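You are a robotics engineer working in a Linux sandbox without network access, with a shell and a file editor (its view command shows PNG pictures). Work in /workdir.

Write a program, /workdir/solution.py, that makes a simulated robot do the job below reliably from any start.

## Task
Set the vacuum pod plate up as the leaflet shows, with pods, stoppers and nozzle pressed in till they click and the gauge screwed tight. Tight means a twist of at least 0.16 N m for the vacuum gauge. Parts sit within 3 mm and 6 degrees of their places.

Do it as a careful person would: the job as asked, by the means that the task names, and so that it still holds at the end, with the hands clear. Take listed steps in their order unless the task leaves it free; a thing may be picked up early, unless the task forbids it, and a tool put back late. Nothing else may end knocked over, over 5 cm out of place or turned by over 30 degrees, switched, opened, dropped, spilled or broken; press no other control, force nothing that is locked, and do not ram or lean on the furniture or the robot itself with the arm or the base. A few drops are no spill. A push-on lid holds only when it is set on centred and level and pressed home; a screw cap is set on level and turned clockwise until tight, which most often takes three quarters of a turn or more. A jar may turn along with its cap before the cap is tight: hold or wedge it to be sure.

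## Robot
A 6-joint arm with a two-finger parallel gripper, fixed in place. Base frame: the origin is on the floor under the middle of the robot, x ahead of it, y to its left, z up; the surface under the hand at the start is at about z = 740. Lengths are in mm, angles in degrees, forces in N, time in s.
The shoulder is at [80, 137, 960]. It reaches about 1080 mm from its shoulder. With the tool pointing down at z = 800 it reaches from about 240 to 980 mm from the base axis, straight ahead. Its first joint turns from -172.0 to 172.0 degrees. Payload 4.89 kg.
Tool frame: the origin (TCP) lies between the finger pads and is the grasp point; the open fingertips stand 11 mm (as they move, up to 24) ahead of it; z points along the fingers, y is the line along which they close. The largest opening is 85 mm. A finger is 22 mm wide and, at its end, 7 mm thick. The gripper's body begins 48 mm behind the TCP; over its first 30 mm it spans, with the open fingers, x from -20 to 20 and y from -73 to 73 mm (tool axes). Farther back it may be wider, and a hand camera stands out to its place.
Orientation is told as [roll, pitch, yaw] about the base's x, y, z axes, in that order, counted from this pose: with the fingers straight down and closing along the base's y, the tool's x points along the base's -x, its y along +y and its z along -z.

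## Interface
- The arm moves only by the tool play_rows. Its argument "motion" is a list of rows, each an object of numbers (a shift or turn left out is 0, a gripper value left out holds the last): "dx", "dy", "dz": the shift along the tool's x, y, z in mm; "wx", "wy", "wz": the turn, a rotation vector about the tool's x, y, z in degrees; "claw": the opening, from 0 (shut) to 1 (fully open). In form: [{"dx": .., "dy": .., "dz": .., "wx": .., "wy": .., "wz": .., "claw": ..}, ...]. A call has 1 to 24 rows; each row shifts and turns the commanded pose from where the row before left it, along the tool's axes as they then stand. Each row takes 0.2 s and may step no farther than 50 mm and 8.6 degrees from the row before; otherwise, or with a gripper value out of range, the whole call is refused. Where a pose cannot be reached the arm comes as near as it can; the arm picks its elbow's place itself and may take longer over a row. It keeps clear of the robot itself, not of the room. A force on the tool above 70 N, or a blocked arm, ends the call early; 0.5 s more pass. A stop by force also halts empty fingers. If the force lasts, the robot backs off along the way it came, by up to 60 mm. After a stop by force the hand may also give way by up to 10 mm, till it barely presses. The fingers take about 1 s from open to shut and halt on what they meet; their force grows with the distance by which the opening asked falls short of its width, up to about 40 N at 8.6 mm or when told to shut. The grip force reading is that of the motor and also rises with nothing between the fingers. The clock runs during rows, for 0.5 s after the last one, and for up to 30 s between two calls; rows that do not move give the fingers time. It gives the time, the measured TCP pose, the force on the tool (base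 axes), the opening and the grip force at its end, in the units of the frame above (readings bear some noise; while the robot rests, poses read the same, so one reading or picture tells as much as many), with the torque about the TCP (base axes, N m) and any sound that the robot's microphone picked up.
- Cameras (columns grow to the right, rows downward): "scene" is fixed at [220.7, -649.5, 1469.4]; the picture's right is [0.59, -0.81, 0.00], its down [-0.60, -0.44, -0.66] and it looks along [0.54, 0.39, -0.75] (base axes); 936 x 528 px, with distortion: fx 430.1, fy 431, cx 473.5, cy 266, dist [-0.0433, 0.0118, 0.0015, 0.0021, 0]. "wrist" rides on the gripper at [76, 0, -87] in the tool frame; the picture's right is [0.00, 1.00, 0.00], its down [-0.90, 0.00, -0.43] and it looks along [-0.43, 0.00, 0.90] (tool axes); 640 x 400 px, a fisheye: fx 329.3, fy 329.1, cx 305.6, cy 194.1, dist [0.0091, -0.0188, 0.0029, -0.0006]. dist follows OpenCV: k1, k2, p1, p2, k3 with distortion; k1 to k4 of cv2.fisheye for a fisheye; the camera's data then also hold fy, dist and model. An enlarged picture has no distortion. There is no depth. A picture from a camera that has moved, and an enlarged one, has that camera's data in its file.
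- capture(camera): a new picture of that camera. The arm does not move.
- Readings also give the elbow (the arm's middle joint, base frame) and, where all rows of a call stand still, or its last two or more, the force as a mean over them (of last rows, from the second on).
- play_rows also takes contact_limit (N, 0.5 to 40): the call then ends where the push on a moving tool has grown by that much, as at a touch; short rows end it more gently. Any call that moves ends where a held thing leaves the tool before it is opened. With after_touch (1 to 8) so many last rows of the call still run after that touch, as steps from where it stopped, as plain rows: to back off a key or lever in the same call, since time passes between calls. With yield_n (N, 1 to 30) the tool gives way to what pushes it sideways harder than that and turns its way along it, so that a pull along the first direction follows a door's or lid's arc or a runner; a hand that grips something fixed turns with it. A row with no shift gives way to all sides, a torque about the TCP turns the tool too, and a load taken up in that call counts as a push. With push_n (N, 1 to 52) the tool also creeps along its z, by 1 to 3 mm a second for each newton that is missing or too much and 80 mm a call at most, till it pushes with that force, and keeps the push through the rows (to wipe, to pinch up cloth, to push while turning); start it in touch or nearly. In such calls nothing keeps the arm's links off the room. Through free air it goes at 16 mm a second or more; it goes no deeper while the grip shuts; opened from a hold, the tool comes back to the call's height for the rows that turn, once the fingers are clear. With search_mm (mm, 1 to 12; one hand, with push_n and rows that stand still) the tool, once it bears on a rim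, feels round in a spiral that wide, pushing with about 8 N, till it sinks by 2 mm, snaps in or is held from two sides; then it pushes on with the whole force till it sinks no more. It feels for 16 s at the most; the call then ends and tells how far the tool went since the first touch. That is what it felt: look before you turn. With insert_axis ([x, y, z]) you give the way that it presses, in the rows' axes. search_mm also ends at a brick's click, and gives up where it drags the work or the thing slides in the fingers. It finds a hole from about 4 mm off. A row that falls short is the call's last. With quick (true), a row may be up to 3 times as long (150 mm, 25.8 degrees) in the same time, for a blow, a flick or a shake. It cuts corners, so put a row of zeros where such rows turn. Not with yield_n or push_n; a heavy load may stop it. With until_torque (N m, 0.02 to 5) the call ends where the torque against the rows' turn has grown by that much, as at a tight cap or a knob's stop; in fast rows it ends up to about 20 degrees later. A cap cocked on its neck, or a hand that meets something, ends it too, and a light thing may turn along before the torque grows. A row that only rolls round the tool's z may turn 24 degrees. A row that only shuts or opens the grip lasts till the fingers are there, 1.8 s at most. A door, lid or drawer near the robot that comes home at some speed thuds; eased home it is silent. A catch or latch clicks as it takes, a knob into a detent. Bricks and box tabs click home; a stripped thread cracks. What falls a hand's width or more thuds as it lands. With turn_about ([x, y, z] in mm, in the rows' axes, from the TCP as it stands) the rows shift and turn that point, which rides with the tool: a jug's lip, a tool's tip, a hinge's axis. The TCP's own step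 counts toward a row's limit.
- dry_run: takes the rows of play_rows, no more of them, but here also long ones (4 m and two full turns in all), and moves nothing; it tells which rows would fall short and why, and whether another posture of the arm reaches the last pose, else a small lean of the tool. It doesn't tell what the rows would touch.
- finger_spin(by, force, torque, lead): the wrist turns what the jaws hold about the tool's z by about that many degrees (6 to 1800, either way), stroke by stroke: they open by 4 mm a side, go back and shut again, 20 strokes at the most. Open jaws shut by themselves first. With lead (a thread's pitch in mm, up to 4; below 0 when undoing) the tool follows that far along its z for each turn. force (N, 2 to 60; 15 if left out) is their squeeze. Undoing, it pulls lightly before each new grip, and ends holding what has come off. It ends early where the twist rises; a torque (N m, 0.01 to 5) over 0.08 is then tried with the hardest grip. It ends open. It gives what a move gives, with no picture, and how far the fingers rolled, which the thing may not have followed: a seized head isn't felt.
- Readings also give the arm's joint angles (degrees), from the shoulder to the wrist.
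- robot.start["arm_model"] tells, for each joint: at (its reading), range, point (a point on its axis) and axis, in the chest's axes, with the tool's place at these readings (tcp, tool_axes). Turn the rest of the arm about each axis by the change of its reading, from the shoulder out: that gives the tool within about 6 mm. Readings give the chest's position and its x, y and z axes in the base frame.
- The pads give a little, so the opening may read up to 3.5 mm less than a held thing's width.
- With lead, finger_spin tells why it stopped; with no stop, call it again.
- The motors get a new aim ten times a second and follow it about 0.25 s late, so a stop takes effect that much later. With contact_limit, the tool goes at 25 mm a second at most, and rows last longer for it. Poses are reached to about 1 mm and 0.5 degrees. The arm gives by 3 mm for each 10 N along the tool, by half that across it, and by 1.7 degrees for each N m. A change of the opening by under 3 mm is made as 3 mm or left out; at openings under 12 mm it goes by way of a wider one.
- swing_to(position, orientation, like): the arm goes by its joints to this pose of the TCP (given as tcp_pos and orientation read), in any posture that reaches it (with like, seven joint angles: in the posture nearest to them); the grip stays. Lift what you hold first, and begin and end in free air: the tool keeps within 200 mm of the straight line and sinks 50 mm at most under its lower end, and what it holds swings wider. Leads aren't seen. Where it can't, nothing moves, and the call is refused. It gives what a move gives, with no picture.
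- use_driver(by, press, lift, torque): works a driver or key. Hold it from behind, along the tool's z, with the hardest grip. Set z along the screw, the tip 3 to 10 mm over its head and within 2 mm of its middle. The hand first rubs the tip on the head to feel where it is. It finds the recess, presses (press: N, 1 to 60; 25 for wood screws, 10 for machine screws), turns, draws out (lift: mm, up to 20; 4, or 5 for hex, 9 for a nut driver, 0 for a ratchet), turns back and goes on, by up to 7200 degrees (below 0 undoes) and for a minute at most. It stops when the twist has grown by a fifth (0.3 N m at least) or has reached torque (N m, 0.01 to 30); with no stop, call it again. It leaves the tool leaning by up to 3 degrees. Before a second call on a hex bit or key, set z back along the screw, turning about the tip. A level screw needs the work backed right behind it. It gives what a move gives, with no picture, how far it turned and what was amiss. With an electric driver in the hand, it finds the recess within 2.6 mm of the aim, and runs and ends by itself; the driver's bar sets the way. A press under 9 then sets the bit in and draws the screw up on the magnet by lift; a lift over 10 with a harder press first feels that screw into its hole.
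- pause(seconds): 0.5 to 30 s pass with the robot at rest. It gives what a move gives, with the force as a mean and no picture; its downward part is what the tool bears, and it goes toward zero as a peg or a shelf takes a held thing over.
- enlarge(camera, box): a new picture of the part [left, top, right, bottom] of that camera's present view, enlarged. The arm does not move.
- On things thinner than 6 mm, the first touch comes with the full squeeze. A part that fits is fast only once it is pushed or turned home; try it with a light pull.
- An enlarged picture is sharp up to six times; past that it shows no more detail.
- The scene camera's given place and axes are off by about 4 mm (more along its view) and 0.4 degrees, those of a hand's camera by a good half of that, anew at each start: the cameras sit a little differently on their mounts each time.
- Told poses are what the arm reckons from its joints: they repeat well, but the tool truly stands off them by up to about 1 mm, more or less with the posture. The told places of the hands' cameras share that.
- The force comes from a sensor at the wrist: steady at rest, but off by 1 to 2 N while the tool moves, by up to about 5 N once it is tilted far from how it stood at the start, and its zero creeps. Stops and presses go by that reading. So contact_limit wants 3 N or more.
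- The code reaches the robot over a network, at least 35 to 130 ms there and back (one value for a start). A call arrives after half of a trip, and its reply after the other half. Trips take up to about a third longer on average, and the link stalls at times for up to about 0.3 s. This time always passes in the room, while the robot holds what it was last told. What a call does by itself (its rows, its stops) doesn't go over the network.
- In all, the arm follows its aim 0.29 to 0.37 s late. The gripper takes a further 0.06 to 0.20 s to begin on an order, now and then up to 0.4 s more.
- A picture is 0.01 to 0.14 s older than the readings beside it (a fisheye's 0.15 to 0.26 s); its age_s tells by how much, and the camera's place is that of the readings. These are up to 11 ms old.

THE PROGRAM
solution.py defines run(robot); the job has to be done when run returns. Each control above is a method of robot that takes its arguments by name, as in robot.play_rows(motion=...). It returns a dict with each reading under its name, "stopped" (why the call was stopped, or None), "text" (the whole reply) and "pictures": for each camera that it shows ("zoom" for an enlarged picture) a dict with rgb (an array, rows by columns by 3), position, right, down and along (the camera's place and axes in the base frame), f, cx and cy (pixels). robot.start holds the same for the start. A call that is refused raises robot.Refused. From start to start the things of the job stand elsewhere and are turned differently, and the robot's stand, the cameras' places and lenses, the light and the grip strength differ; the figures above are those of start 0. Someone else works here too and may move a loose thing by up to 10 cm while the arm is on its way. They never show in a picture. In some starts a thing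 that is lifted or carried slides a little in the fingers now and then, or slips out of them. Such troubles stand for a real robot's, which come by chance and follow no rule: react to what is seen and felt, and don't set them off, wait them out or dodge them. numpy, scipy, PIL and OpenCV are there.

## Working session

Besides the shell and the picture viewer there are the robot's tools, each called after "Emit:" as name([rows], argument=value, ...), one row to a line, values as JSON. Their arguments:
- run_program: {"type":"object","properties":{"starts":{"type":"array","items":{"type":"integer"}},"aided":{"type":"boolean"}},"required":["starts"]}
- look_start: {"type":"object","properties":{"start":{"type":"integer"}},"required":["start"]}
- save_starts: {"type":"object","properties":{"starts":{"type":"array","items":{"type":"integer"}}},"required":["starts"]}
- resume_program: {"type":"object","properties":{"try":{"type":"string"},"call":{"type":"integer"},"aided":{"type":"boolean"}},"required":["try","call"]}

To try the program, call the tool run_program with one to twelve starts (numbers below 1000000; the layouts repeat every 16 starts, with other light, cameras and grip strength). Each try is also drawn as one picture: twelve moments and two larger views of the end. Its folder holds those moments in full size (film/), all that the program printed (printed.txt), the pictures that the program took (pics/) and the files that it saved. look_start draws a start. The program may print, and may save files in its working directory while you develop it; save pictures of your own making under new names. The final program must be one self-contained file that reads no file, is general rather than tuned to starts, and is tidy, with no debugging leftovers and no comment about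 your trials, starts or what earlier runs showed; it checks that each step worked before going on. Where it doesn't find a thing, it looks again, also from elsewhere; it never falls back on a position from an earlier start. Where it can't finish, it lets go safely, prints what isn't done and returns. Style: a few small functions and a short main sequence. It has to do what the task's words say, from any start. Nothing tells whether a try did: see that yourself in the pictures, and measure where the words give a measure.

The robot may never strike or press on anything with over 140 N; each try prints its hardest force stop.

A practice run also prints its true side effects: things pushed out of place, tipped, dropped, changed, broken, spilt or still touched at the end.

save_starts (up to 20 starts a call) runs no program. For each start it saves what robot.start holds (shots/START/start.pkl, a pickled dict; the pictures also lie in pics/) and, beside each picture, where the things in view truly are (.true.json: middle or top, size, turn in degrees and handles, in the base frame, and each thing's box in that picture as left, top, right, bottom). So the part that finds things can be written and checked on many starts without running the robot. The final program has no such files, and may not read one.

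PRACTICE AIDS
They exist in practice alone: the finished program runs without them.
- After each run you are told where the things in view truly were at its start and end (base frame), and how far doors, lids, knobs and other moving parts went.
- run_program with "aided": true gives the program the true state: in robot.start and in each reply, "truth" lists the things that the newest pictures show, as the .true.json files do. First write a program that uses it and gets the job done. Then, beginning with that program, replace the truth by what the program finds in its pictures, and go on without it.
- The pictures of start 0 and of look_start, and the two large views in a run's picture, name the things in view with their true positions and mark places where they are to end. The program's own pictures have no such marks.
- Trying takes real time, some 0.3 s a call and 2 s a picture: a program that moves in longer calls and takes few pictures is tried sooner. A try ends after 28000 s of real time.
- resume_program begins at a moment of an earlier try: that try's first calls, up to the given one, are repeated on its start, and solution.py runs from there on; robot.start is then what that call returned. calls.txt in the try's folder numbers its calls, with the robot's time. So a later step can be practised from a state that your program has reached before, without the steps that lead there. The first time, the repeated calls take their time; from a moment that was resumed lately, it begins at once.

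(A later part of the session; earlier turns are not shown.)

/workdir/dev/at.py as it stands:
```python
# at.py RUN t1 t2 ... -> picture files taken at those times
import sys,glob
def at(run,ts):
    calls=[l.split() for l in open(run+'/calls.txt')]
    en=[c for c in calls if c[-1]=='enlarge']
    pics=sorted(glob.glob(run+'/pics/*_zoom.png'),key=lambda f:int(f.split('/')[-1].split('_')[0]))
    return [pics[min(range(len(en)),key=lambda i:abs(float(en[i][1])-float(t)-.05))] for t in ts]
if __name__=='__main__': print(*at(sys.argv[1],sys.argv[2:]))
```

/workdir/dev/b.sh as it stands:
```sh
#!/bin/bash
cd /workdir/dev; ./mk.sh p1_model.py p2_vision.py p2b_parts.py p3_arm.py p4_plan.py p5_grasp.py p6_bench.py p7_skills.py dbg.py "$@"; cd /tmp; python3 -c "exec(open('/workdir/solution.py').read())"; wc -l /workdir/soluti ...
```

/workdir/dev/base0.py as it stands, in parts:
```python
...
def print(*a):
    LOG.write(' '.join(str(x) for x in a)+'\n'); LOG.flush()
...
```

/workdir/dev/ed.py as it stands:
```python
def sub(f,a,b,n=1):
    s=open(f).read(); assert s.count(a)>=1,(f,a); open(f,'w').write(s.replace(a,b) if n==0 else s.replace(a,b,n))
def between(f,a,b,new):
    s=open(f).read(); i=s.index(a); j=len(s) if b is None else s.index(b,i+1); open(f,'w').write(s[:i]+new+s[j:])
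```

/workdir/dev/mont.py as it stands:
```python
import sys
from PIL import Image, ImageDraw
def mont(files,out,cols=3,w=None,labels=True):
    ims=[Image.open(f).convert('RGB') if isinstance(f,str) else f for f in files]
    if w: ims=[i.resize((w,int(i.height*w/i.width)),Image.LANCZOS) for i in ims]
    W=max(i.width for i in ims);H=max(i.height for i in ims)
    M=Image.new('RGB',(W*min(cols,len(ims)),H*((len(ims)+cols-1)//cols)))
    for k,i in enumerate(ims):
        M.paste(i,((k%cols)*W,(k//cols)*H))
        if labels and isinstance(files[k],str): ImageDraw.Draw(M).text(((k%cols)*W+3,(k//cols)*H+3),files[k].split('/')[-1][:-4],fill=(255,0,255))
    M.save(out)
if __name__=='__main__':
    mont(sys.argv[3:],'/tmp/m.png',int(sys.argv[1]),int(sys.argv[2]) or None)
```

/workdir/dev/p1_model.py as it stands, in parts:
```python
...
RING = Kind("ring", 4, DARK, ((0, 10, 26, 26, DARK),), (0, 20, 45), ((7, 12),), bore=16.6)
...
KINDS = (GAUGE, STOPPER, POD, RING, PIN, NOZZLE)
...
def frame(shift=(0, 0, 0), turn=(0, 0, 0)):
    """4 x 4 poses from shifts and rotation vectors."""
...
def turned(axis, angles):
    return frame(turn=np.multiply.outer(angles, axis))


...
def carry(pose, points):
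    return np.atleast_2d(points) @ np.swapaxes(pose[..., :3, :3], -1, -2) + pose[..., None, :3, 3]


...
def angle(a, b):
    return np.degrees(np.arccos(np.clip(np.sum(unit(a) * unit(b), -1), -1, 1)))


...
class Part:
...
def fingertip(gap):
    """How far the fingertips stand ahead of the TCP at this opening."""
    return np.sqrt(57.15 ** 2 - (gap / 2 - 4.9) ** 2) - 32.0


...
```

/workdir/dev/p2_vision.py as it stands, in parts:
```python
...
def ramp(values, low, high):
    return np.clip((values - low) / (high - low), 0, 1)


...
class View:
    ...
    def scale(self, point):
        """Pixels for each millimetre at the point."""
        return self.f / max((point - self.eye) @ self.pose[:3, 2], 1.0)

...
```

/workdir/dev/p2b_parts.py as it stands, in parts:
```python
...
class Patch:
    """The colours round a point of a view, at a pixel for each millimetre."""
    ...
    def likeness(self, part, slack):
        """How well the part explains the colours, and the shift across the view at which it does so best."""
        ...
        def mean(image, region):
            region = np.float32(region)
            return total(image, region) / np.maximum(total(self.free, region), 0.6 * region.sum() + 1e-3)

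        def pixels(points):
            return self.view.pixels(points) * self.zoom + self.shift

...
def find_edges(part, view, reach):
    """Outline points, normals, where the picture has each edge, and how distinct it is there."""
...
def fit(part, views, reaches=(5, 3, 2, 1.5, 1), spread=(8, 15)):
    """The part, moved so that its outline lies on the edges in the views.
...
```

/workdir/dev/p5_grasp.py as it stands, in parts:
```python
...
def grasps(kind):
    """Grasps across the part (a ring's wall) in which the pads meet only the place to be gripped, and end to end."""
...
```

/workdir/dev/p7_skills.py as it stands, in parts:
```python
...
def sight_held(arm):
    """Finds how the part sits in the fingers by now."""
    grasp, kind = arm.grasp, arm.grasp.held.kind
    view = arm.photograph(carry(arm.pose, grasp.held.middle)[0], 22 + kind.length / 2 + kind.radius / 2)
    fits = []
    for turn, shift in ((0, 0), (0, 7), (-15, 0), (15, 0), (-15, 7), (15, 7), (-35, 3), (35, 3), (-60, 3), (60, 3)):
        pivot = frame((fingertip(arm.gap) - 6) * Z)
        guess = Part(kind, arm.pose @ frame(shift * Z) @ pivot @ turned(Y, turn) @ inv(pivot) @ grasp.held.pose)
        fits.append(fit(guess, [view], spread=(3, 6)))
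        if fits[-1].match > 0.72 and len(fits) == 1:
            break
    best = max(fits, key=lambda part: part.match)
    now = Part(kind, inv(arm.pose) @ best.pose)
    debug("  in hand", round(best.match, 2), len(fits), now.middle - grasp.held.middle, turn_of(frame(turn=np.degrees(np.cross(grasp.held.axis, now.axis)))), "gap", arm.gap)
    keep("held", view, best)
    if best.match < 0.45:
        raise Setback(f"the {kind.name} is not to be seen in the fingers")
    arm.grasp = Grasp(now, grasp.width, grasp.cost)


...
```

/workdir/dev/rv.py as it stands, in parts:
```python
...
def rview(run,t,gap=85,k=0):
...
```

```bash
cd /workdir/runs; grep -n -A4 "in hand" 01[0-3]*/log.txt | grep -A4 "in hand [0-9.]* 10 " | grep "in hand [0-9.]* 10 " | sed 's/\/log.txt//' ; echo; grep -h -B12 -A1 "lowered" 013_start{4,5,10}/log.txt | grep -E "STEP|lowered|in hand" | tail -60
```

```text
010_start0:57: 312.9   in hand 0.73 10 [-0.64  0.05  1.01] [-0.02 -1.16  0.  ] gap 19.6
010_start0:65: 337.6   in hand 0.71 10 [ 0.14  0.34 -0.77] [-0.21  0.47 -0.  ] gap 19.6
010_start0:333:1120.9   in hand 0.67 10 [-1.48  0.42  6.04] [-0.51  3.21 -0.6 ] gap 23.6
010_start0:334:1126.1   in hand 0.7 10 [-0.04 -0.06  0.11] [0.06 0.16 0.06] gap 23.6
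010_start0:344:1157.4   in hand 0.06 10 [2.77 0.41 4.04] [ -0.   -32.86  -0.  ] gap 0.0
010_start0:360:1211.6   in hand 0.7 10 [1.31 0.33 1.88] [-0.24  5.19 -0.29] gap 23.6
010_start0:361:1215.8   in hand 0.69 10 [-3.08  0.16  4.82] [-0.08 -1.94 -0.06] gap 23.6
010_start0:370:1245.7   in hand 0.71 10 [-2.29  0.32  5.12] [-0.09  2.55 -0.  ] gap 23.6
010_start1:38: 243.9   in hand 0.68 10 [-0.47  0.3  -0.23] [-0.42 -1.03 -0.  ] gap 19.7
010_start1:50: 280.2   in hand 0.65 10 [0.37 0.22 0.05] [0.05 0.4  0.  ] gap 19.7
010_start2:32: 227.3   in hand 0.69 10 [-0.69 -0.17 -0.96] [ 0.09 -0.91  0.  ] gap 19.6
010_start2:60: 322.7   in hand 0.75 10 [-3.67 -0.13  6.63] [ -0.19 -10.84  -0.11] gap 19.6
010_start2:175: 710.6   in hand 0.15 10 [ 1.83 -3.44  0.67] [0.53 3.38 0.  ] gap 43.6
010_start2:178: 712.7   in hand 0.16 10 [ 0.85 -0.81  0.74] [  1.57 -13.67   0.  ] gap 43.6
010_start2:274:1017.6   in hand 0.73 10 [-1.09 -0.15  6.09] [-0.01  3.15 -0.01] gap 23.6
010_start3:95: 421.4   in hand 0.68 10 [-0.51 -0.48  0.85] [-0.09 -0.45 -0.51] gap 51.1
010_start3:103: 450.9   in hand 0.72 10 [-0.23 -0.44  0.62] [-0.28  0.04 -0.33] gap 51.1
010_start3:352:1087.5   in hand 0.72 10 [ 0.03  0.02 -0.03] [ 0.01 -0.05  0.  ] gap 23.6
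010_start3:376:1174.5   in hand 0.69 10 [ 0.09 -0.   -0.13] [-0.02 -0.15 -0.  ] gap 24.0
010_start3:473:1487.8   in hand 0.71 10 [-0.31 -0.53  1.1 ] [-0.   -0.91 -0.  ] gap 23.6
010_start3:477:1502.1   in hand 0.71 10 [-0.32 -0.02  0.59] [-0.11 -0.86 -0.  ] gap 23.6
010_start8:279:1280.4   in hand 0.68 10 [-0.16  0.56 -0.26] [-0.59  0.25 -0.  ] gap 19.5
010_start8:292:1320.6   in hand 0.67 10 [-0.58  0.5  -0.09] [-0.04 -1.54 -0.  ] gap 19.5
010_start8:1358:6216.5   in hand 0.73 10 [2.2  0.36 6.54] [-0.18 18.7  -0.49] gap 15.6
010_start8:1366:6250.5   in hand 0.76 10 [-11.77   0.47  11.91] [ -0.2  -35.46   0.35] gap 16.0
010_start8:1422:6433.6   in hand 0.67 10 [-0.36  0.44  3.45] [0.05 3.27 0.06] gap 23.8
010_start8:1423:6437.8   in hand 0.7 10 [-2.63  0.13  3.09] [-0.05 14.73 -0.03] gap 23.8
010_start8:1430:6459.9   in hand 0.67 10 [-0.73  0.56  3.41] [0.38 2.99 0.45] gap 24.2
010_start8:1431:6463.8   in hand 0.66 10 [-2.73  0.01  4.42] [ 0.03 -1.43  0.02] gap 24.2
010_start9:366:1254.5   in hand 0.02 10 [-4.83  0.29 -1.9 ] [-1.29 11.33 -0.  ] gap 0.0
013_start10:38: 241.4   in hand 0.7 10 [ 0.08  0.23 -0.07] [ 0.39 -1.04  0.  ] gap 19.6
013_start12:37: 245.3   in hand 0.69 10 [-0.33  0.38 -0.25] [-1.39 -0.94 -0.  ] gap 19.5
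013_start13:39: 245.9   in hand 0.67 10 [ 0.27 -0.17 -0.34] [ 1.2  -0.42  0.  ] gap 19.5
013_start13:60: 311.2   in hand 0.7 10 [-0.19 -0.11 -0.56] [0.37 0.09 0.  ] gap 19.5
013_start13:74: 364.4   in hand 0.2 10 [ 8.19 -0.32  2.1 ] [ 0.36 32.2   0.  ] gap 0.0
013_start13:210: 856.4   in hand 0.81 10 [ 0.11 -0.3   7.47] [  0.53 -12.64   0.  ] gap 16.1
013_start5:105: 482.8   in hand 0.63 10 [ 0.29  0.58 -0.21] [-0.75 -0.81 -0.89] gap 51.2
013_start6:127: 569.9   in hand 0.72 10 [-0.72 -0.21  1.46] [0.57 1.62 0.68] gap 51.7
013_start6:207: 836.6   in hand 0.76 10 [-0.45 -0.21  8.27] [ -0.21 -11.42  -0.  ] gap 16.0
013_start6:229: 927.0   in hand 0.77 10 [-3.73  0.23 -0.58] [ -0.48 -12.34  -0.1 ] gap 16.0
013_start8:107: 497.2   in hand 0.7 10 [-0.    0.38  0.03] [0.07 0.22 0.38] gap 51.1
013_start8:185: 753.4   in hand 0.8 10 [-0.61  0.34  6.94] [  0.79 -11.13   0.  ] gap 16.0
013_start8:219: 876.8   in hand 0.81 10 [-0.41  0.32  8.73] [ -0.19 -11.69  -0.  ] gap 16.0

 780.8 STEP pin (-95, 90)
 806.7   in hand 0.86 1 [-0.35  0.26 -0.33] [-0.16 -0.58 -0.  ] gap 16.0
 812.2   lowered -15.8 [-0.27  0.59 -1.78] [-0.5, 0.5, -0.3] None
 819.7 STEP pin (-15, 90)
 844.8   in hand 0.87 1 [0.51 0.18 0.35] [ 0.14 -0.37  0.  ] gap 16.0
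 850.4   lowered -15.1 [ 0.56  0.21 -1.14] [-1.1, 0.2, -0.1] None
 862.1 STEP pin (-143, -18)
 882.5   in hand 0.89 1 [-0.55  0.4  -0.54] [-0.32 -0.69 -0.  ] gap 16.0
 888.0   lowered -15.2 [-0.37 -0.26 -1.16] [-0.5, 0.4, -0.6] None
 915.9   in hand 0.83 1 [ 0.21  0.31 -0.18] [ 0.73 -0.76 -0.87] gap 23.7
 920.4   in hand 0.83 1 [-0.06  0.01  0.23] [-0.06 -0.46  0.05] gap 23.7
 951.2   in hand 0.87 1 [0.67 0.28 0.51] [ 0.13 -0.4   0.  ] gap 23.7
 956.6   lowered -7.2 [ 0.15 -0.06  6.76] [0.5, 0.3, -5.3] stopped in row 8: the force on the tool 
  89.7 STEP gauge (128, -62)
 112.4   in hand 0.86 1 [-0.18  0.31 -0.04] [-0.48  0.2  -0.  ] gap 46.8
 117.3   lowered 9.3 [ 0.41 -0.43  4.3 ] [0.0, 0.3, 0.0] stopped in row 6: the force on the tool 
 220.6 STEP stopper (65, 25)
 241.4   in hand 0.7 10 [ 0.08  0.23 -0.07] [ 0.39 -1.04  0.  ] gap 19.6
 246.8   lowered -13.1 [ 0.83 -0.27  0.85] [-1.5, 0.5, 6.3] None
 307.3   in hand 0.85 1 [0.25 0.39 0.8 ] [-0.34  0.41  0.06] gap 19.6
 310.9   in hand 0.8 1 [-0.09  0.02  0.07] [-0.04  0.15  0.01] gap 19.6
 335.1   in hand 0.9 1 [ 0.13  0.3  -0.19] [-0.23 -0.1  -0.  ] gap 19.6
 340.7   lowered -13.0 [-0.06  0.03  0.97] [-1.0, 0.4, 3.6] None
 352.4 STEP pod (-95, 25)
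 381.4   in hand 0.84 1 [-0.39  0.38 -0.43] [-0.24  0.35 -0.  ] gap 51.2
 387.0   lowered -12.4 [0.26 0.01 1.62] [-0.3, -0.8, 4.8] None
 397.4 STEP pod (-15, 25)
 425.6   in hand 0.84 1 [-0.13  0.3   0.83] [-0.03  0.24 -0.  ] gap 51.7
 431.1   lowered -12.3 [ 0.18 -0.16  1.65] [0.7, -1.0, -0.1] stopped in row 8: the force on the tool 
 441.5 STEP pod (-95, -60)
 467.0   in hand 0.85 1 [-0.07  0.27 -0.22] [0.35 0.01 0.  ] gap 51.7
 472.9   lowered -12.5 [-0.02  0.02  1.51] [1.0, -0.8, 0.5] stopped in row 8: the force on the tool 
 539.5   in hand 0.89 1 [-0.25  0.25  1.48] [ 0.08 -0.38 -0.07] gap 51.2
 543.6   in hand 0.87 1 [-0.07 -0.04 -0.  ] [-0.12 -0.11  0.1 ] gap 51.2
 572.8   in hand 0.91 1 [-0.82  0.34  0.18] [-0.02  0.91 -0.  ] gap 51.7
 578.4   lowered -12.7 [0.34 0.25 1.32] [0.8, -0.1, -0.3] stopped in row 8: the force on the tool 
 588.6 STEP ring (-95, 25)
 615.0   in hand 0.88 1 [-1.39  0.38  0.78] [-0.26 -1.1  -0.  ] gap 12.0
 619.9   lowered 41.2 [0.05 0.46 5.17] [0.3, -0.8, -1.4] stopped in row 6: the force on the tool 
 654.7 STEP ring (-15, 25)
 679.7   in hand 0.81 1 [-0.46  0.61  0.3 ] [-1.83  0.07 -0.  ] gap 12.5
 684.7   lowered 36.6 [-0.69 -0.09  0.52] [-0.6, -0.1, 3.8] None
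 732.2 STEP ring (-95, -60)
 751.1   in hand 0.89 1 [-0.99  0.24  0.26] [ 0.52 -2.12  0.  ] gap 12.5
 756.1   lowered 37.2 [-0.05  0.39  1.21] [-1.7, -0.5, 4.2] None
 838.4   in hand 0.78 1 [-0.82  0.58  0.05] [-1.15  2.29 -0.  ] gap 12.5
 843.2   lowered 40.8 [-0.1   0.71  4.66] [0.1, 0.2, -1.2] stopped in row 5: the force on the tool 
 850.0 STEP pin (-95, 90)
 876.6   in hand 0.88 1 [0.18 0.13 0.47] [0.82 0.01 0.  ] gap 16.0
 882.0   lowered -14.5 [-0.12  0.53 -0.53] [1.6, -3.2, 0.8] None
 889.8 STEP pin (-15, 90)
 913.9   in hand 0.94 1 [-0.38  0.19 -0.13] [ 0.64 -0.23  0.  ] gap 15.5
 919.5   lowered -14.6 [-0.02  0.62 -0.63] [-0.1, -0.2, 0.0] None
 927.5 STEP pin (-143, -18)
 948.9   in hand 0.79 1 [-0.74  0.1  -0.09] [-0.22 -0.78 -0.  ] gap 16.0
 954.5   lowered -14.6 [ 0.24  0.17 -0.58] [-0.6, -0.7, 3.4] None
1048.7   in hand 0.79 1 [0.55 0.39 0.21] [ 0.32 -0.35  0.06] gap 23.7
1050.8   in hand 0.79 1 [ 0.03  0.   -0.04] [0.03 0.01 0.01] gap 23.7
1082.1   in hand 0.73 1 [0.04 0.37 0.75] [ 0.59 -2.37  0.  ] gap 23.7
1087.1   lowered -5.9 [ 0.53 -0.06  8.06] [0.6, 0.2, -5.1] stopped in row 7: the force on the tool 
```

```bash
cd /workdir/runs; ls 013_start6/k*held_83* 013_start8/k*held_75* 013_start8/k*held_87* 013_start13/k*held_85* 013_start4/k*held_78*; cd /workdir/dev; python3 mont.py 3 420 ../runs/013_start6/k*held_83* ../runs/013_start8/k*held_75* ../runs/013_start8/k*held_87* ../runs/013_start13/k*held_85* ../runs/013_start4/k*held_78*
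```

```text
013_start13/k052_held_856.jpg
013_start4/k047_held_786.jpg
013_start6/k047_held_836.jpg
013_start8/k045_held_753.jpg
013_start8/k054_held_876.jpg
```

View /tmp/m.png

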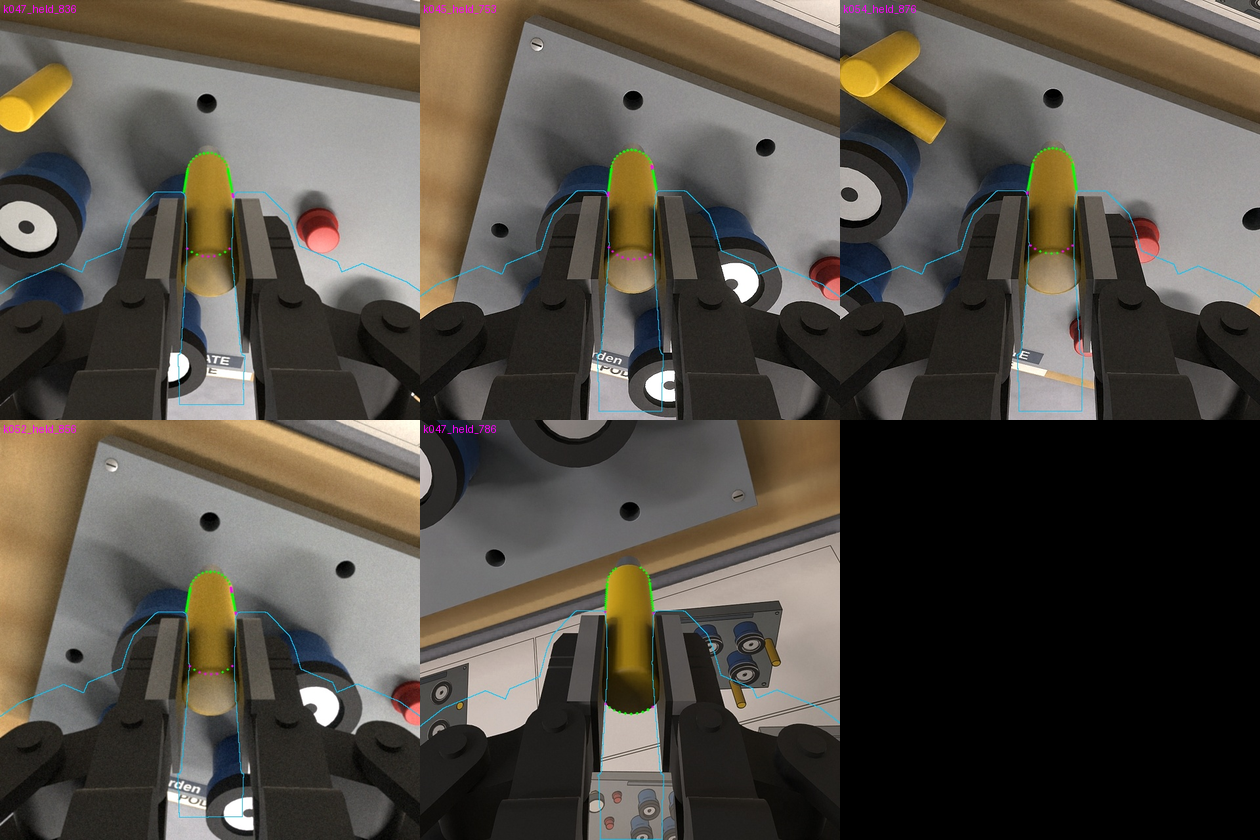

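```bash
cd /workdir/dev; python3 - <<'E'
from ed import *
between('p2b_parts.py','def agreement(part, view):','@lru_cache(None)\ndef attitudes','''def on_edges(part, view):
    """The share of the part's outline that lies on edges in the view."""
    points, _, seen, distinct = find_edges(part, view, 1.5)
    if len(points) < 10:
        return 0.0
    misses = norm(view.pixels(carry(part.pose, points)) - seen, axis=1)
    return np.mean(distinct * ramp(misses / max(0.5 * view.scale(part.middle), 1), 2, 1))


def agreement(part, view):
    """How well the view bears the part out, by its outline and its colours (0 to 1)."""
    return float(np.sqrt(on_edges(part, view) * max(Patch(view, part.middle, part.kind).likeness(part, 1)[0], 0)))


''')
E
cat > t13.py <<'E'
from rv import *
import re,sys
K={k.name:k for k in KINDS}
for run in sorted(glob.glob('/workdir/runs/013*'))+['/workdir/runs/010_start%d'%i for i in (0,1,2,3,9)]:
    L=open(run+'/log.txt').read().split('\n'); run=run.split('/')[-1]
    if not glob.glob('/workdir/runs/'+run+'/state_*'): continue
    for i,l in enumerate(L):
        if ' pick ' in l: m=re.search(r'pick (\w+)\(.*slant (\d+) (\S+)',l); kind,slant,width=K[m[1]],int(m[2]),float(m[3])
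        if 'in hand' in l and 'holes' in L[i-1] and slant==0:
            t=float(l.split()[0]); mt=float(l.split()[3]); gap=float(l.split()[-1])
            if mt>0.78 and kind is not RING: continue
            if gap<5: continue
            v=max((rview(run,t,gap,k) for k in (0,1)),key=lambda v:v.f)
            noms=[(fit(Part(kind,v.tool@g.held.pose),[v],spread=(3,6)),g) for g in grasps(kind) if g.slant<1 and g.width==width]
            nom,g=max(noms,key=lambda a:on_edges(a[0],v)-0.01*a[1].cost)
            pv=frame((fingertip(gap)-6)*Z)
            alts=[fit(Part(kind,v.tool@frame(s*Z)@pv@turned(Y,tn)@inv(pv)@g.held.pose),[v],spread=(3,6)) for tn,s in ((0, 7), (-15, 0), (15, 0), (-15, 7), (15, 7), (-35, 3), (35, 3))]
            alts=[a for a in alts if norm(a.middle-nom.middle)>2 or angle(a.axis,nom.axis)>4] or [nom]
            a=max(alts,key=lambda a:a.match)
            d=lambda p:'m%.2f e%.2f %s %.0f'%(p.match,on_edges(p,v),(Part(kind,inv(v.tool)@p.pose).middle-g.held.middle).round(0),angle(Part(kind,inv(v.tool)@p.pose).axis,g.held.axis))
            print(run[4:],int(t),kind.name,d(nom),'|',d(a),flush=True)
E
time python3 t13.py 2>&1 | sort -k3,3 | head -120
```

```text
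start10 1082 nozzle m0.73 e0.74 [0. 0. 1.] 2 | m0.72 e0.70 [-3.  0.  5.] 1
start11 993 pin m0.78 e0.93 [ 0.  0. -0.] 0 | m0.85 e0.85 [0. 0. 8.] 12
start6 796 pin m0.73 e0.92 [-0. -0.  0.] 1 | m0.83 e0.91 [ 0. -0.  9.] 12
start6 836 pin m0.69 e0.94 [-1. -0.  0.] 1 | m0.76 e0.90 [-0. -0.  8.] 11
start6 927 pin m0.59 e0.62 [-1.  0. -0.] 2 | m0.79 e0.73 [-1. -0.  8.] 14
start13 417 pod m0.77 e0.90 [ 0. -0. -1.] 0 | m0.59 e0.54 [-2. -0.  5.] 0
start13 675 pod m0.78 e0.89 [-0.  0. -1.] 0 | m0.59 e0.53 [-2.  0.  5.] 1
start5 366 pod m0.75 e0.93 [ 0.  0. -0.] 0 | m0.62 e0.61 [-1.  0.  3.] 8
start10 615 ring m0.88 e0.89 [-1.  0.  3.] 1 | m0.67 e0.56 [ 1. -1.  0.] 13
start10 679 ring m0.81 e0.88 [-0.  1.  3.] 2 | m0.61 e0.60 [-1.  1.  2.] 37
start10 751 ring m0.89 e0.92 [-1.  0.  3.] 2 | m0.67 e0.64 [-2. -0.  3.] 37
start10 838 ring m0.78 e0.86 [-1.  1.  2.] 3 | m0.74 e0.76 [-0.  0.  1.] 7
start11 770 ring m0.87 e0.90 [-0.  0.  2.] 2 | m0.67 e0.66 [-1. -0.  3.] 38
start11 807 ring m0.80 e0.85 [0. 0. 2.] 2 | m0.63 e0.63 [-0.  1.  2.] 38
start11 841 ring m0.88 e0.88 [-1.  0.  3.] 2 | m0.76 e0.68 [ 1. -0.  0.] 9
start11 875 ring m0.80 e0.86 [0. 0. 3.] 2 | m0.61 e0.62 [-0.  1.  3.] 38
start12 645 ring m0.88 e0.89 [-1.  0.  3.] 2 | m0.75 e0.67 [ 1. -1.  0.] 9
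start12 681 ring m0.83 e0.89 [-0.  0.  1.] 2 | m0.59 e0.58 [-1.  1.  8.] 13
start12 715 ring m0.87 e0.88 [-1.  0.  1.] 2 | m0.79 e0.73 [ 1. -0. -0.] 6
start12 746 ring m0.74 e0.86 [-0.  0.  0.] 6 | m0.68 e0.72 [-1.  0.  2.] 1
start13 716 ring m0.86 e0.93 [-0. -0.  3.] 2 | m0.67 e0.68 [-1. -0.  4.] 39
start13 751 ring m0.85 e0.92 [-0. -0.  2.] 1 | m0.66 e0.68 [-1. -0.  2.] 38
start13 785 ring m0.88 e0.90 [-1. -0.  2.] 1 | m0.69 e0.64 [-2. -1.  3.] 37
start13 817 ring m0.86 e0.84 [-1. -1.  1.] 6 | m0.69 e0.66 [-2. -1.  3.] 39
start4 645 ring m0.85 e0.92 [-1.  0.  3.] 1 | m0.56 e0.53 [-2. -0.  3.] 37
start4 680 ring m0.85 e0.90 [-0.  0.  3.] 1 | m0.58 e0.55 [-1. -0.  4.] 36
start4 713 ring m0.89 e0.92 [-0. -0.  3.] 1 | m0.59 e0.53 [-1. -0.  3.] 37
start4 747 ring m0.84 e0.90 [-0.  0.  3.] 2 | m0.64 e0.56 [-1. -0.  6.] 8
start5 665 ring m0.82 e0.88 [-1.  0.  2.] 2 | m0.61 e0.60 [-1.  1.  3.] 39
start5 700 ring m0.83 e0.90 [-0.  0.  2.] 2 | m0.60 e0.62 [-1. -0.  3.] 36
start5 735 ring m0.88 e0.91 [-1.  0.  3.] 1 | m0.66 e0.63 [-1. -0.  3.] 38
start5 768 ring m0.86 e0.91 [-1.  0.  2.] 2 | m0.67 e0.65 [-1.  0.  3.] 37
start6 651 ring m0.91 e0.93 [-1.  0.  1.] 2 | m0.70 e0.67 [-2. -0.  2.] 34
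start6 689 ring m0.90 e0.90 [-1.  0.  4.] 2 | m0.70 e0.65 [-1. -0.  4.] 37
start6 723 ring m0.83 e0.91 [-1.  0.  2.] 2 | m0.61 e0.61 [-1. -0.  3.] 37
start6 757 ring m0.90 e0.91 [-1.  0.  3.] 3 | m0.70 e0.66 [-1.  1.  4.] 37
start8 596 ring m0.87 e0.90 [0. 1. 2.] 1 | m0.68 e0.58 [ 2. -0.  0.] 11
start8 642 ring m0.83 e0.91 [-0.  1.  2.] 1 | m0.67 e0.62 [-0. -0.  5.] 9
start8 649 ring m0.84 e0.90 [-0.  1.  2.] 2 | m0.65 e0.68 [-1.  0.  2.] 37
start8 684 ring m0.90 e0.93 [-1.  0.  2.] 3 | m0.71 e0.69 [-1. -0.  3.] 39
start8 717 ring m0.89 e0.91 [-0.  1.  3.] 3 | m0.63 e0.60 [-1. -0.  4.] 37
start10 241 stopper m0.70 e0.97 [ 0.  0. -0.] 1 | m0.69 e0.90 [-2.  0.  2.] 2
start12 245 stopper m0.69 e1.00 [-0.  0. -0.] 2 | m0.64 e0.83 [-1.  0. -1.] 12
start12 281 stopper m0.78 e0.93 [-0.  0. -0.] 1 | m0.76 e0.88 [-2.  0.  3.] 2
start13 245 stopper m0.67 e1.00 [ 0. -0. -0.] 1 | m0.58 e0.72 [-0.  0. -2.] 11
start13 311 stopper m0.70 e1.00 [-0. -0. -1.] 0 | m0.63 e0.80 [-0. -0. -2.] 11
start5 254 stopper m0.75 e0.97 [-1.  1. -1.] 2 | m0.66 e0.76 [-4.  0.  4.] 4
start5 325 stopper m0.76 e1.00 [ 0.  0. -0.] 0 | m0.67 e0.76 [ 0.  0. -2.] 11
start6 293 stopper m0.78 e1.00 [-0.  0.  0.] 0 | m0.72 e0.85 [-2.  0.  3.] 3
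real	0m11.008s
user	0m10.969s
sys	0m0.147s
```

```bash
cd /workdir/runs; grep -h -c SETBACK 013*/log.txt | xargs; grep -H SETBACK 013_start{4,5,10,11,12}/log.txt; grep -B9 -A3 "did not get hold\|not where it was" 013_start10/log.txt | cut -c1-260
```

```text
3 0 0 8 0 0 3 13
013_start10/log.txt: 654.7 SETBACK the ring is not where it was
013_start10/log.txt: 713.6 SETBACK the fingers did not get hold of the ring
013_start10/log.txt: 732.2 SETBACK the fingers did not get hold of the ring
 619.9   lowered 41.2 [0.05 0.46 5.17] [0.3, -0.8, -1.4] stopped in row 6: the force on the tool 
 626.9   checked ring 0.76 [ 0.13 -0.53  0.37] 0.5
 626.9 STEP ring (-15, 25)
 626.9   call 310
 629.6 observed ring(112,-161,-26 t17 a-90 m0.79 v2)
 634.6 observed ring(112,-161,-26 t17 a-91 m0.76 v2)
 639.2 observed
 645.0 observed ring(112,-161,-26 t17 a-89 m0.79 v2)
 654.7 observed ring(112,-161,-26 t17 a-91 m0.79 v2)
 654.7 SETBACK the ring is not where it was
 654.7 STEP ring (-15, 25)
 654.7   call 320
 658.2 observed ring(405,-15,-25 t18 a-2 m0.82 v2)
--
 691.9   checked ring 0.8 [-0.53  0.46  0.43] 1.0
 691.9 STEP ring (-95, -60)
 691.9   call 343
 695.0 observed ring(389,-147,-26 t18 a-53 m0.70 v2)
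 697.8 observed ring(389,-148,-26 t18 a-50 m0.77 v2)
 701.4 observed ring(389,-148,-25 t18 a-48 m0.80 v2)
 704.3 pick ring(389,-148,-25 t18 a-48 m0.80 v2) slant 0 12 cost 12.0 tool [-0.21  0.24 -0.95] y [-0.75 -0.67  0.  ]
 705.2   check 0.88 [-0.66  0.57 -0.58] 1.5 0.98
 710.8   grip -0.1 0.0 27.3 [-1.0, 0.0, 1.0]
 713.6 SETBACK the fingers did not get hold of the ring
 713.6 STEP ring (-95, -60)
 713.6   call 357
 715.2 observed ring(386,-150,-26 t19 a-54 m0.80 v1)
 718.0 observed ring(386,-150,-25 t19 a-60 m0.75 v2)
 722.1 pick ring(386,-150,-25 t19 a-60 m0.75 v2) slant 0 12 cost 12.7 tool [-0.16  0.28 -0.95] y [-0.94 -0.35  0.06]
 723.1   check 0.87 [-0.29  0.22  0.14] 1.8 0.98
 728.8   grip 0.1 0.0 26.7 [-3.2, -0.1, 2.5]
 732.2 SETBACK the fingers did not get hold of the ring
 732.2 STEP ring (-95, -60)
 732.2   call 369
 733.8 observed ring(382,-148,-26 t2 a-0 m0.88 v1)
```

```bash
cd /workdir/runs; grep -H SETBACK 013_start{6,8,13}/log.txt | cut -c1-120 | head -50; grep -h "checked" 013*/log.txt | awk '{k=$3; gsub(/[\[\]]/," "); n[k]++; x[k]+=$5; y[k]+=$6; z[k]+=$7; if($4<m[k]||!m[k])m[k]=$4} END{for(k in n)print k,n[k],x[k]/n[k],y[k]/n[k],z[k]/n[k],m[k]}'
```

```text
013_start6/log.txt: 856.8 SETBACK the pin does not sit right
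013_start6/log.txt: 986.6 SETBACK the pin is not where it was
013_start6/log.txt:1513.6 SETBACK no pin is to be found
013_start8/log.txt: 773.2 SETBACK the pin does not sit right
013_start8/log.txt: 897.4 SETBACK the pin does not sit right
013_start8/log.txt:1024.6 SETBACK the pin has moved
013_start8/log.txt:1034.8 SETBACK the fingers cannot get at the pin
013_start8/log.txt:1049.7 SETBACK the fingers cannot get at the pin
013_start8/log.txt:1064.2 SETBACK the fingers cannot get at the pin
013_start8/log.txt:1081.0 SETBACK the fingers cannot get at the pin
013_start8/log.txt:1095.8 SETBACK the fingers cannot get at the pin
013_start8/log.txt:1111.5 SETBACK the fingers cannot get at the pin
013_start8/log.txt:1125.5 SETBACK the fingers cannot get at the pin
013_start8/log.txt:1140.3 SETBACK the fingers cannot get at the pin
013_start8/log.txt:1153.9 SETBACK the fingers cannot get at the pin
013_start8/log.txt:1168.3 SETBACK the fingers cannot get at the pin
013_start13/log.txt: 362.7 SETBACK the arm stopped on its way (stopped in row 1: the held thing left the tool; the comma
013_start13/log.txt: 876.6 SETBACK the pin does not sit right
013_start13/log.txt: 993.9 SETBACK the fingers cannot get at the pin
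013_start13/log.txt:1044.7 SETBACK the fingers cannot get at the pin
013_start13/log.txt:1068.0 SETBACK the fingers cannot get at the pin
013_start13/log.txt:1088.5 SETBACK the fingers cannot get at the pin
013_start13/log.txt:1106.0 SETBACK the fingers cannot get at the pin
013_start13/log.txt:1122.5 SETBACK the fingers cannot get at the pin
gauge 8 -0.17125 -0.0775 -0.60375 0.81
pod 32 -0.010625 0.0325 0.153437 0.76
ring 32 -0.159375 0.157188 0.273125 0.71
stopper 16 -0.190625 0.079375 -0.15 0.86
pin 33 -0.218485 -0.494242 1.88727 0.01
nozzle 7 -0.102857 0.224286 0.224286 0.69
```

```bash
cd /workdir/runs; grep -h " pick ring" -A2 01[0-3]*/log.txt | grep -v "^--" | paste - - - | sed 's/  */ /g' | cut -c1-230 | awk '{print}' | grep -v " t[0-4] " | head -40; ls 013_start10/k*pick_7[0-2]*; cd ../dev; python3 mont.py 3 420 ../runs/013_start10/k*pick_7[0-4]*; sed -n 1,200p ../runs/013_start10/pics/../log.txt | grep -n "" | head -0
```

```text
 566.2 pick ring(155,-165,-26 t15 a-90 m0.76 v2) slant 0 44 cost 15.0 tool [-0. 0.26 -0.97] y [-1. -0.01 0. ]	 567.1 check 0.84 [ 0.38 0.24 -0.4 ] 0.7 1.0	 572.4 grip -0.3 44.8 2.6 [-1.6, 0.3, 1.7]
 536.4 pick ring(205,-161,-25 t18 a-94 m0.76 v2) slant 0 44 cost 21.3 tool [ 0.02 0.31 -0.95] y [0.96 0.27 0.11]	 537.3 check 0.79 [-0.26 -0.32 -0.83] 1.5 1.0	 542.6 grip -0.6 45.1 3.0 [-0.6, 0.1, 1.8]
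 668.5 pick ring(405,-15,-25 t19 a-3 m0.80 v2) slant 0 12 cost 9.3 tool [-0.32 0.02 -0.95] y [-0.06 -1. 0. ]	 669.4 check 0.85 [-0.45 -0.43 -0.39] 1.3 0.97	 674.9 grip -0.0 12.5 37.8 [-0.5, 0.1, -0.6]
 704.3 pick ring(389,-148,-25 t18 a-48 m0.80 v2) slant 0 12 cost 12.0 tool [-0.21 0.24 -0.95] y [-0.75 -0.67 0. ]	 705.2 check 0.88 [-0.66 0.57 -0.58] 1.5 0.98	 710.8 grip -0.1 0.0 27.3 [-1.0, 0.0, 1.0]
 722.1 pick ring(386,-150,-25 t19 a-60 m0.75 v2) slant 0 12 cost 12.7 tool [-0.16 0.28 -0.95] y [-0.94 -0.35 0.06]	 723.1 check 0.87 [-0.29 0.22 0.14] 1.8 0.98	 728.8 grip 0.1 0.0 26.7 [-3.2, -0.1, 2.5]
 828.4 pick ring(112,-161,-26 t16 a-93 m0.73 v2) slant 0 12 cost 11.3 tool [ 0.01 0.27 -0.96] y [-1. 0.05 0. ]	 829.3 check 0.82 [-0.24 0.62 -0.12] 2.2 0.95	 834.8 grip -0.0 12.5 37.9 [-0.5, 0.6, -0.8]
 796.1 pick ring(174,-159,-25 t18 a-94 m0.76 v2) slant 0 12 cost 10.3 tool [ 0.02 0.3 -0.95] y [-1. 0.07 0. ]	 797.1 check 0.87 [-0.13 -0.04 0.36] 2.4 0.97	 802.6 grip -0.8 12.0 31.6 [-0.1, 0.4, -0.6]
 705.0 pick ring(103,-165,-27 t16 a-92 m0.75 v2) slant 0 12 cost 10.6 tool [ 0.01 0.27 -0.96] y [ 1. -0.03 0. ]	 705.9 check 0.81 [-0.31 0.05 -0.07] 2.1 0.95	 711.4 grip 0.7 12.0 41.2 [-1.0, 1.2, -0.8]
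 736.6 pick ring(406,-69,-26 t16 a0 m0.75 v2) slant 0 12 cost 10.8 tool [-0.28 -0. -0.96] y [-0. 1. 0.]	 737.5 check 0.8 [-0.08 0.16 -0.46] 0.5 0.98	 742.9 grip 0.3 11.7 35.6 [0.0, -0.6, -0.2]
 757.8 pick ring(407,-77,-26 t16 a-1 m0.76 v2) slant 0 12 cost 10.8 tool [-0.27 0.01 -0.96] y [0.03 1. 0. ]	 758.7 check 0.8 [-0.28 -0.27 -0.47] 0.9 0.98	 764.0 grip 0.0 12.0 31.1 [-0.2, -0.2, 1.3]
 746.4 pick ring(398,-156,-26 t14 a-48 m0.74 v2) slant 0 12 cost 11.2 tool [-0.16 0.19 -0.97] y [ 0.75 0.66 -0. ]	 747.3 check 0.78 [ 0.68 -0.45 -0.89] 1.7 0.95	 752.7 grip -0.6 12.4 35.6 [0.2, 0.0, -0.2]
 673.9 pick ring(188,-159,-25 t18 a-93 m0.76 v2) slant 0 12 cost 9.6 tool [ 0.01 0.31 -0.95] y [ 1. -0.05 -0. ]	 674.7 check 0.85 [ 0.19 -0.3 0.01] 1.5 0.98	 680.1 grip 0.4 12.5 44.5 [-0.3, 0.8, -0.1]
 707.5 pick ring(308,-161,-25 t18 a-92 m0.77 v2) slant 0 12 cost 9.6 tool [ 0.01 0.31 -0.95] y [ 1. -0.04 -0. ]	 708.3 check 0.83 [ 0.05 -0.18 -0.19] 1.5 0.97	 713.7 grip 0.1 12.1 45.2 [-0.3, 0.8, 0.1]
013_start10/k040_pick_705.jpg
013_start10/k041_pick_723.jpg
```

View /tmp/m.png

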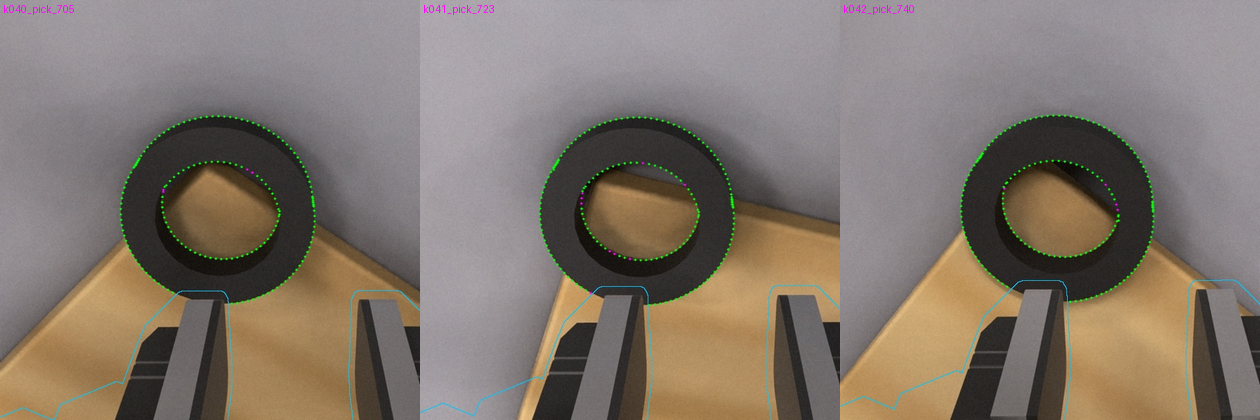

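```bash
cd /workdir/dev; python3 mont.py 3 420 $(python3 at.py ../runs/013_start6 1394.5 1402 1566.5) $(python3 at.py ../runs/013_start8 1030 1060) $(python3 at.py ../runs/013_start13 990); sed -n 205,240p ../runs/013_start6/log.txt | cut -c1-200
```

```text
 831.8   grip -0.5 16.0 35.9 [0.0, -0.3, -0.4]
 836.6   holes 2 [-0.29  0.37  0.  ]
 836.6   in hand 0.76 10 [-0.45 -0.21  8.27] [ -0.21 -11.42  -0.  ] gap 16.0
 842.0   lowered -8.1 [-0.5   0.65  5.95] [0.1, 0.0, -0.4] stopped in row 8: the force on the tool 
 849.0   checked pin 0.18 [-2.47 -2.87  6.86] 6.5
 853.1   checked pin 0.19 [-0.45 -1.15  2.11] 2.6
 856.8   checked pin 0.19 [3.28 0.74 3.64] 4.5
 856.8 observed pin(-13,64,26 t13 a-108 m0.88 v1)
 856.8 observed
 856.8 observed pin(5,75,8 t100 a-26 m0.74 v1)
 856.8 observed pin(-30,62,13 t92 a-127 m0.75 v1)
 856.8 SETBACK the pin does not sit right
 856.8 STEP pin (-15, 90)
 856.8   call 456
 883.3 observed pin(-360,-55,11 t0 a-0 m0.89 v2)
 886.8 observed pin(-359,-55,10 t1 a-0 m0.89 v2)
 891.0 pick pin(-359,-55,10 t1 a-0 m0.89 v2) slant 0 16 cost 2.8 tool [ 0.    0.01 -1.  ] y [-0.97  0.22 -0.  ]
 891.9   check 0.94 [ 0.39  0.34 -0.51] 0.5 1.0
 897.2   grip 0.5 16.0 35.7 [0.1, -1.0, -0.4]
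 902.3   holes 1 [ 0.22  0.5  -0.  ]
 902.3   in hand 0.86 1 [-0.04 -0.18  0.09] [0.45 0.14 0.  ] gap 16.0
 907.0   lowered 0.1 [ 0.78  0.04 14.08] [3.3, -1.4, -0.2] stopped in row 5: the force on the tool 
 924.3   felt -0.3 None 
 927.0   holes 1 [-0.21 -0.08  0.  ]
 927.0   in hand 0.77 10 [-3.73  0.23 -0.58] [ -0.48 -12.34  -0.1 ] gap 16.0
 931.9   lowered 0.3 [-0.37  0.16 14.34] [0.8, -0.7, 0.4] stopped in row 5: the force on the tool 
 935.7   felt -14.9 stopped in row 3: it sank and bears again, or is held from two sides; the commanded pose is now the measured one 
 942.9   checked pin 0.79 [ 1.21  1.32 -0.51] 0.2
 942.9 STEP pin (-143, -18)
 942.9   call 488
 944.5 observed
 952.5 observed pin(5,60,10 t79 a151 m0.73 v1)
 961.9 observed pin(-59,95,11 t92 a-23 m0.64 v1)
 973.6 observed
 986.6 observed
 986.6 SETBACK the pin is not where it was
```

View /tmp/m.png

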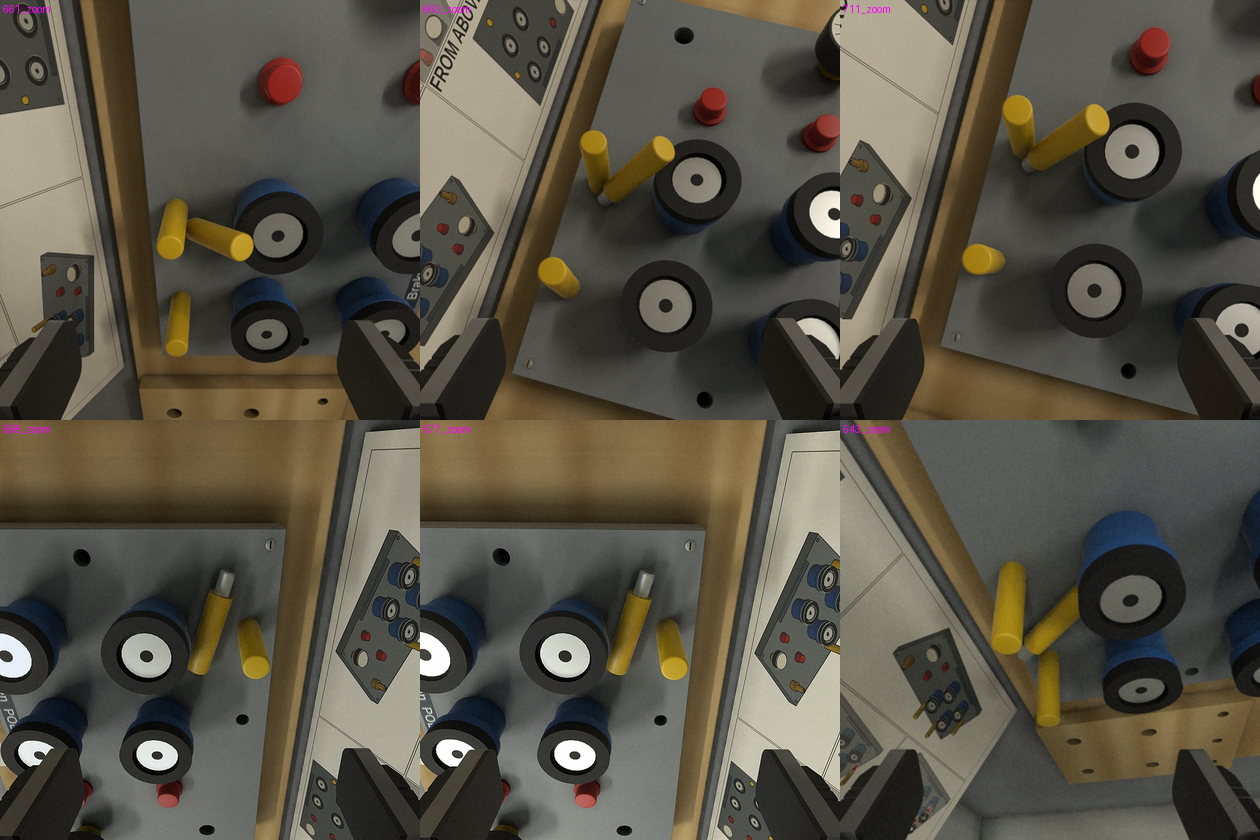

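```bash
cd /workdir/dev; mkdir -p bak1; cp p*.py dbg.py bak1/; python3 - <<'E'
from ed import *
f='p7_skills.py'
between(f,'    fits = []\n','    now = Part(kind, inv(arm.pose) @ best.pose)','''    pivot, fits = frame((fingertip(arm.gap) - 6) * Z), []
    for turn, shift in ((0, 0), (0, 7), (-15, 0), (15, 0), (-15, 7), (15, 7), (-35, 3), (35, 3), (-60, 3), (60, 3)):
        guess = Part(kind, arm.pose @ frame(shift * Z) @ pivot @ turned(Y, turn) @ inv(pivot) @ grasp.held.pose)
        part = fit(guess, [view], spread=(3, 6))
        fits.append((on_edges(part, view) * (part.match > 0.45) + 0.1 * (not fits), part))    # glare spoils the colours
        if fits[0][0] > 0.92:
            break
    best = max(fits, key=lambda scored: scored[0])[1]
''')
sub(f,'round(best.match, 2), len(fits),','round(best.match, 2), len(fits), "edge", round(fits[0][0] - .1, 2), round(on_edges(best, view), 2),')
E
cat t8.py | head -40; cat lib.py
```

```text
from lib import *
load('p1_model.py','p2_vision.py','p2b_parts.py','p3_arm.py','p4_plan.py','p5_grasp.py','off.py')
import truth
class A: pass
def layout(i,rng):
    c,u,v=truth.frame(i); P=from_axes(u,v,Z,c+777*Z); base=inv(P)
    st=pickle.load(open(f'/workdir/shots/{i}/start.pkl','rb'))
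    arm=A(); arm.shoulder=carry(base,np.add(st["chest position"], st["arm_model"]["point"][0]))[0]
    arm.pose=rolled(arm.shoulder,np.array([0,-100,150.]),-Z,0.); arm.gap=85; arm.grasp=None
    parts=[]
    for t in truth.things(i)+truth.things(i,'wrist'):
        if t['name'] in NAMES:
            t=dict(t)
            if t['name']!='seal ring': t['yaw']=rng.uniform(0,360)
            else: t['tilt']=0; t['centre']=list(t['centre'][:2])+[754]
            p=truthpart(t,base)
            if all(norm(p.middle-q.middle)>4 for q in parts): parts.append(p)
    return arm,parts
if __name__=='__main__':
  for k in KINDS:
    G=grasps(k); print(k.name,len(G),sorted({(int(round(g.slant)),g.width,flattest_rest(g)[0]) for g in G if g.slant%20<11},key=lambda x:(x[1],x[0])))
  rng=np.random.default_rng(int(sys.argv[1]))
  for i in range(16):
    arm,parts=layout(i,rng); print(i,arm.shoulder.round())
    for k in KINDS:
      for p in [p for p in parts if p.kind is k]:
        others=[q for q in parts if q is not p]; t0=time.time()
        o=seating_options(arm,p,others,Part(k,frame((0,0,36 if k is RING else -14)))) if is_upright(p) else []
        if not o:
            o=righting_options(arm,p,others)
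            if o:
                c,tool,g=min(o,key=lambda x:x[0]); pl,cs=resting_options(arm,g,others)
                print('   %s'%k.name,p.middle.round(),'t%d a%d'%(p.tilt,np.degrees(np.arctan2(p.axis[1],p.axis[0]))),'->',flattest_rest(g)[0],'n',len(o),'cost %.1f'%c,'w',g.width,'slant %d'%g.slant,'tool tilt %d'%angle(tool[:3,2],-Z),'ytilt %d'%np.degrees(np.arcsin(tool[2,1])),'rest %.1f'%cs.min(),'%.1fs'%(time.time()-t0))
            else: print('   NONE',k.name,p.middle.round(),'t%d a%d'%(p.tilt,np.degrees(np.arctan2(p.axis[1],p.axis[0]))))
        parts=others
import pickle,sys,time
import numpy as np
np.set_printoptions(suppress=True, precision=2, linewidth=200)
def debug(*a): print(*a)
def load(*files):
    g=sys._getframe(1).f_globals
    g['debug']=debug
    for f in files: exec(compile(open('/workdir/dev/'+f).read(),f,'exec'),g)
```

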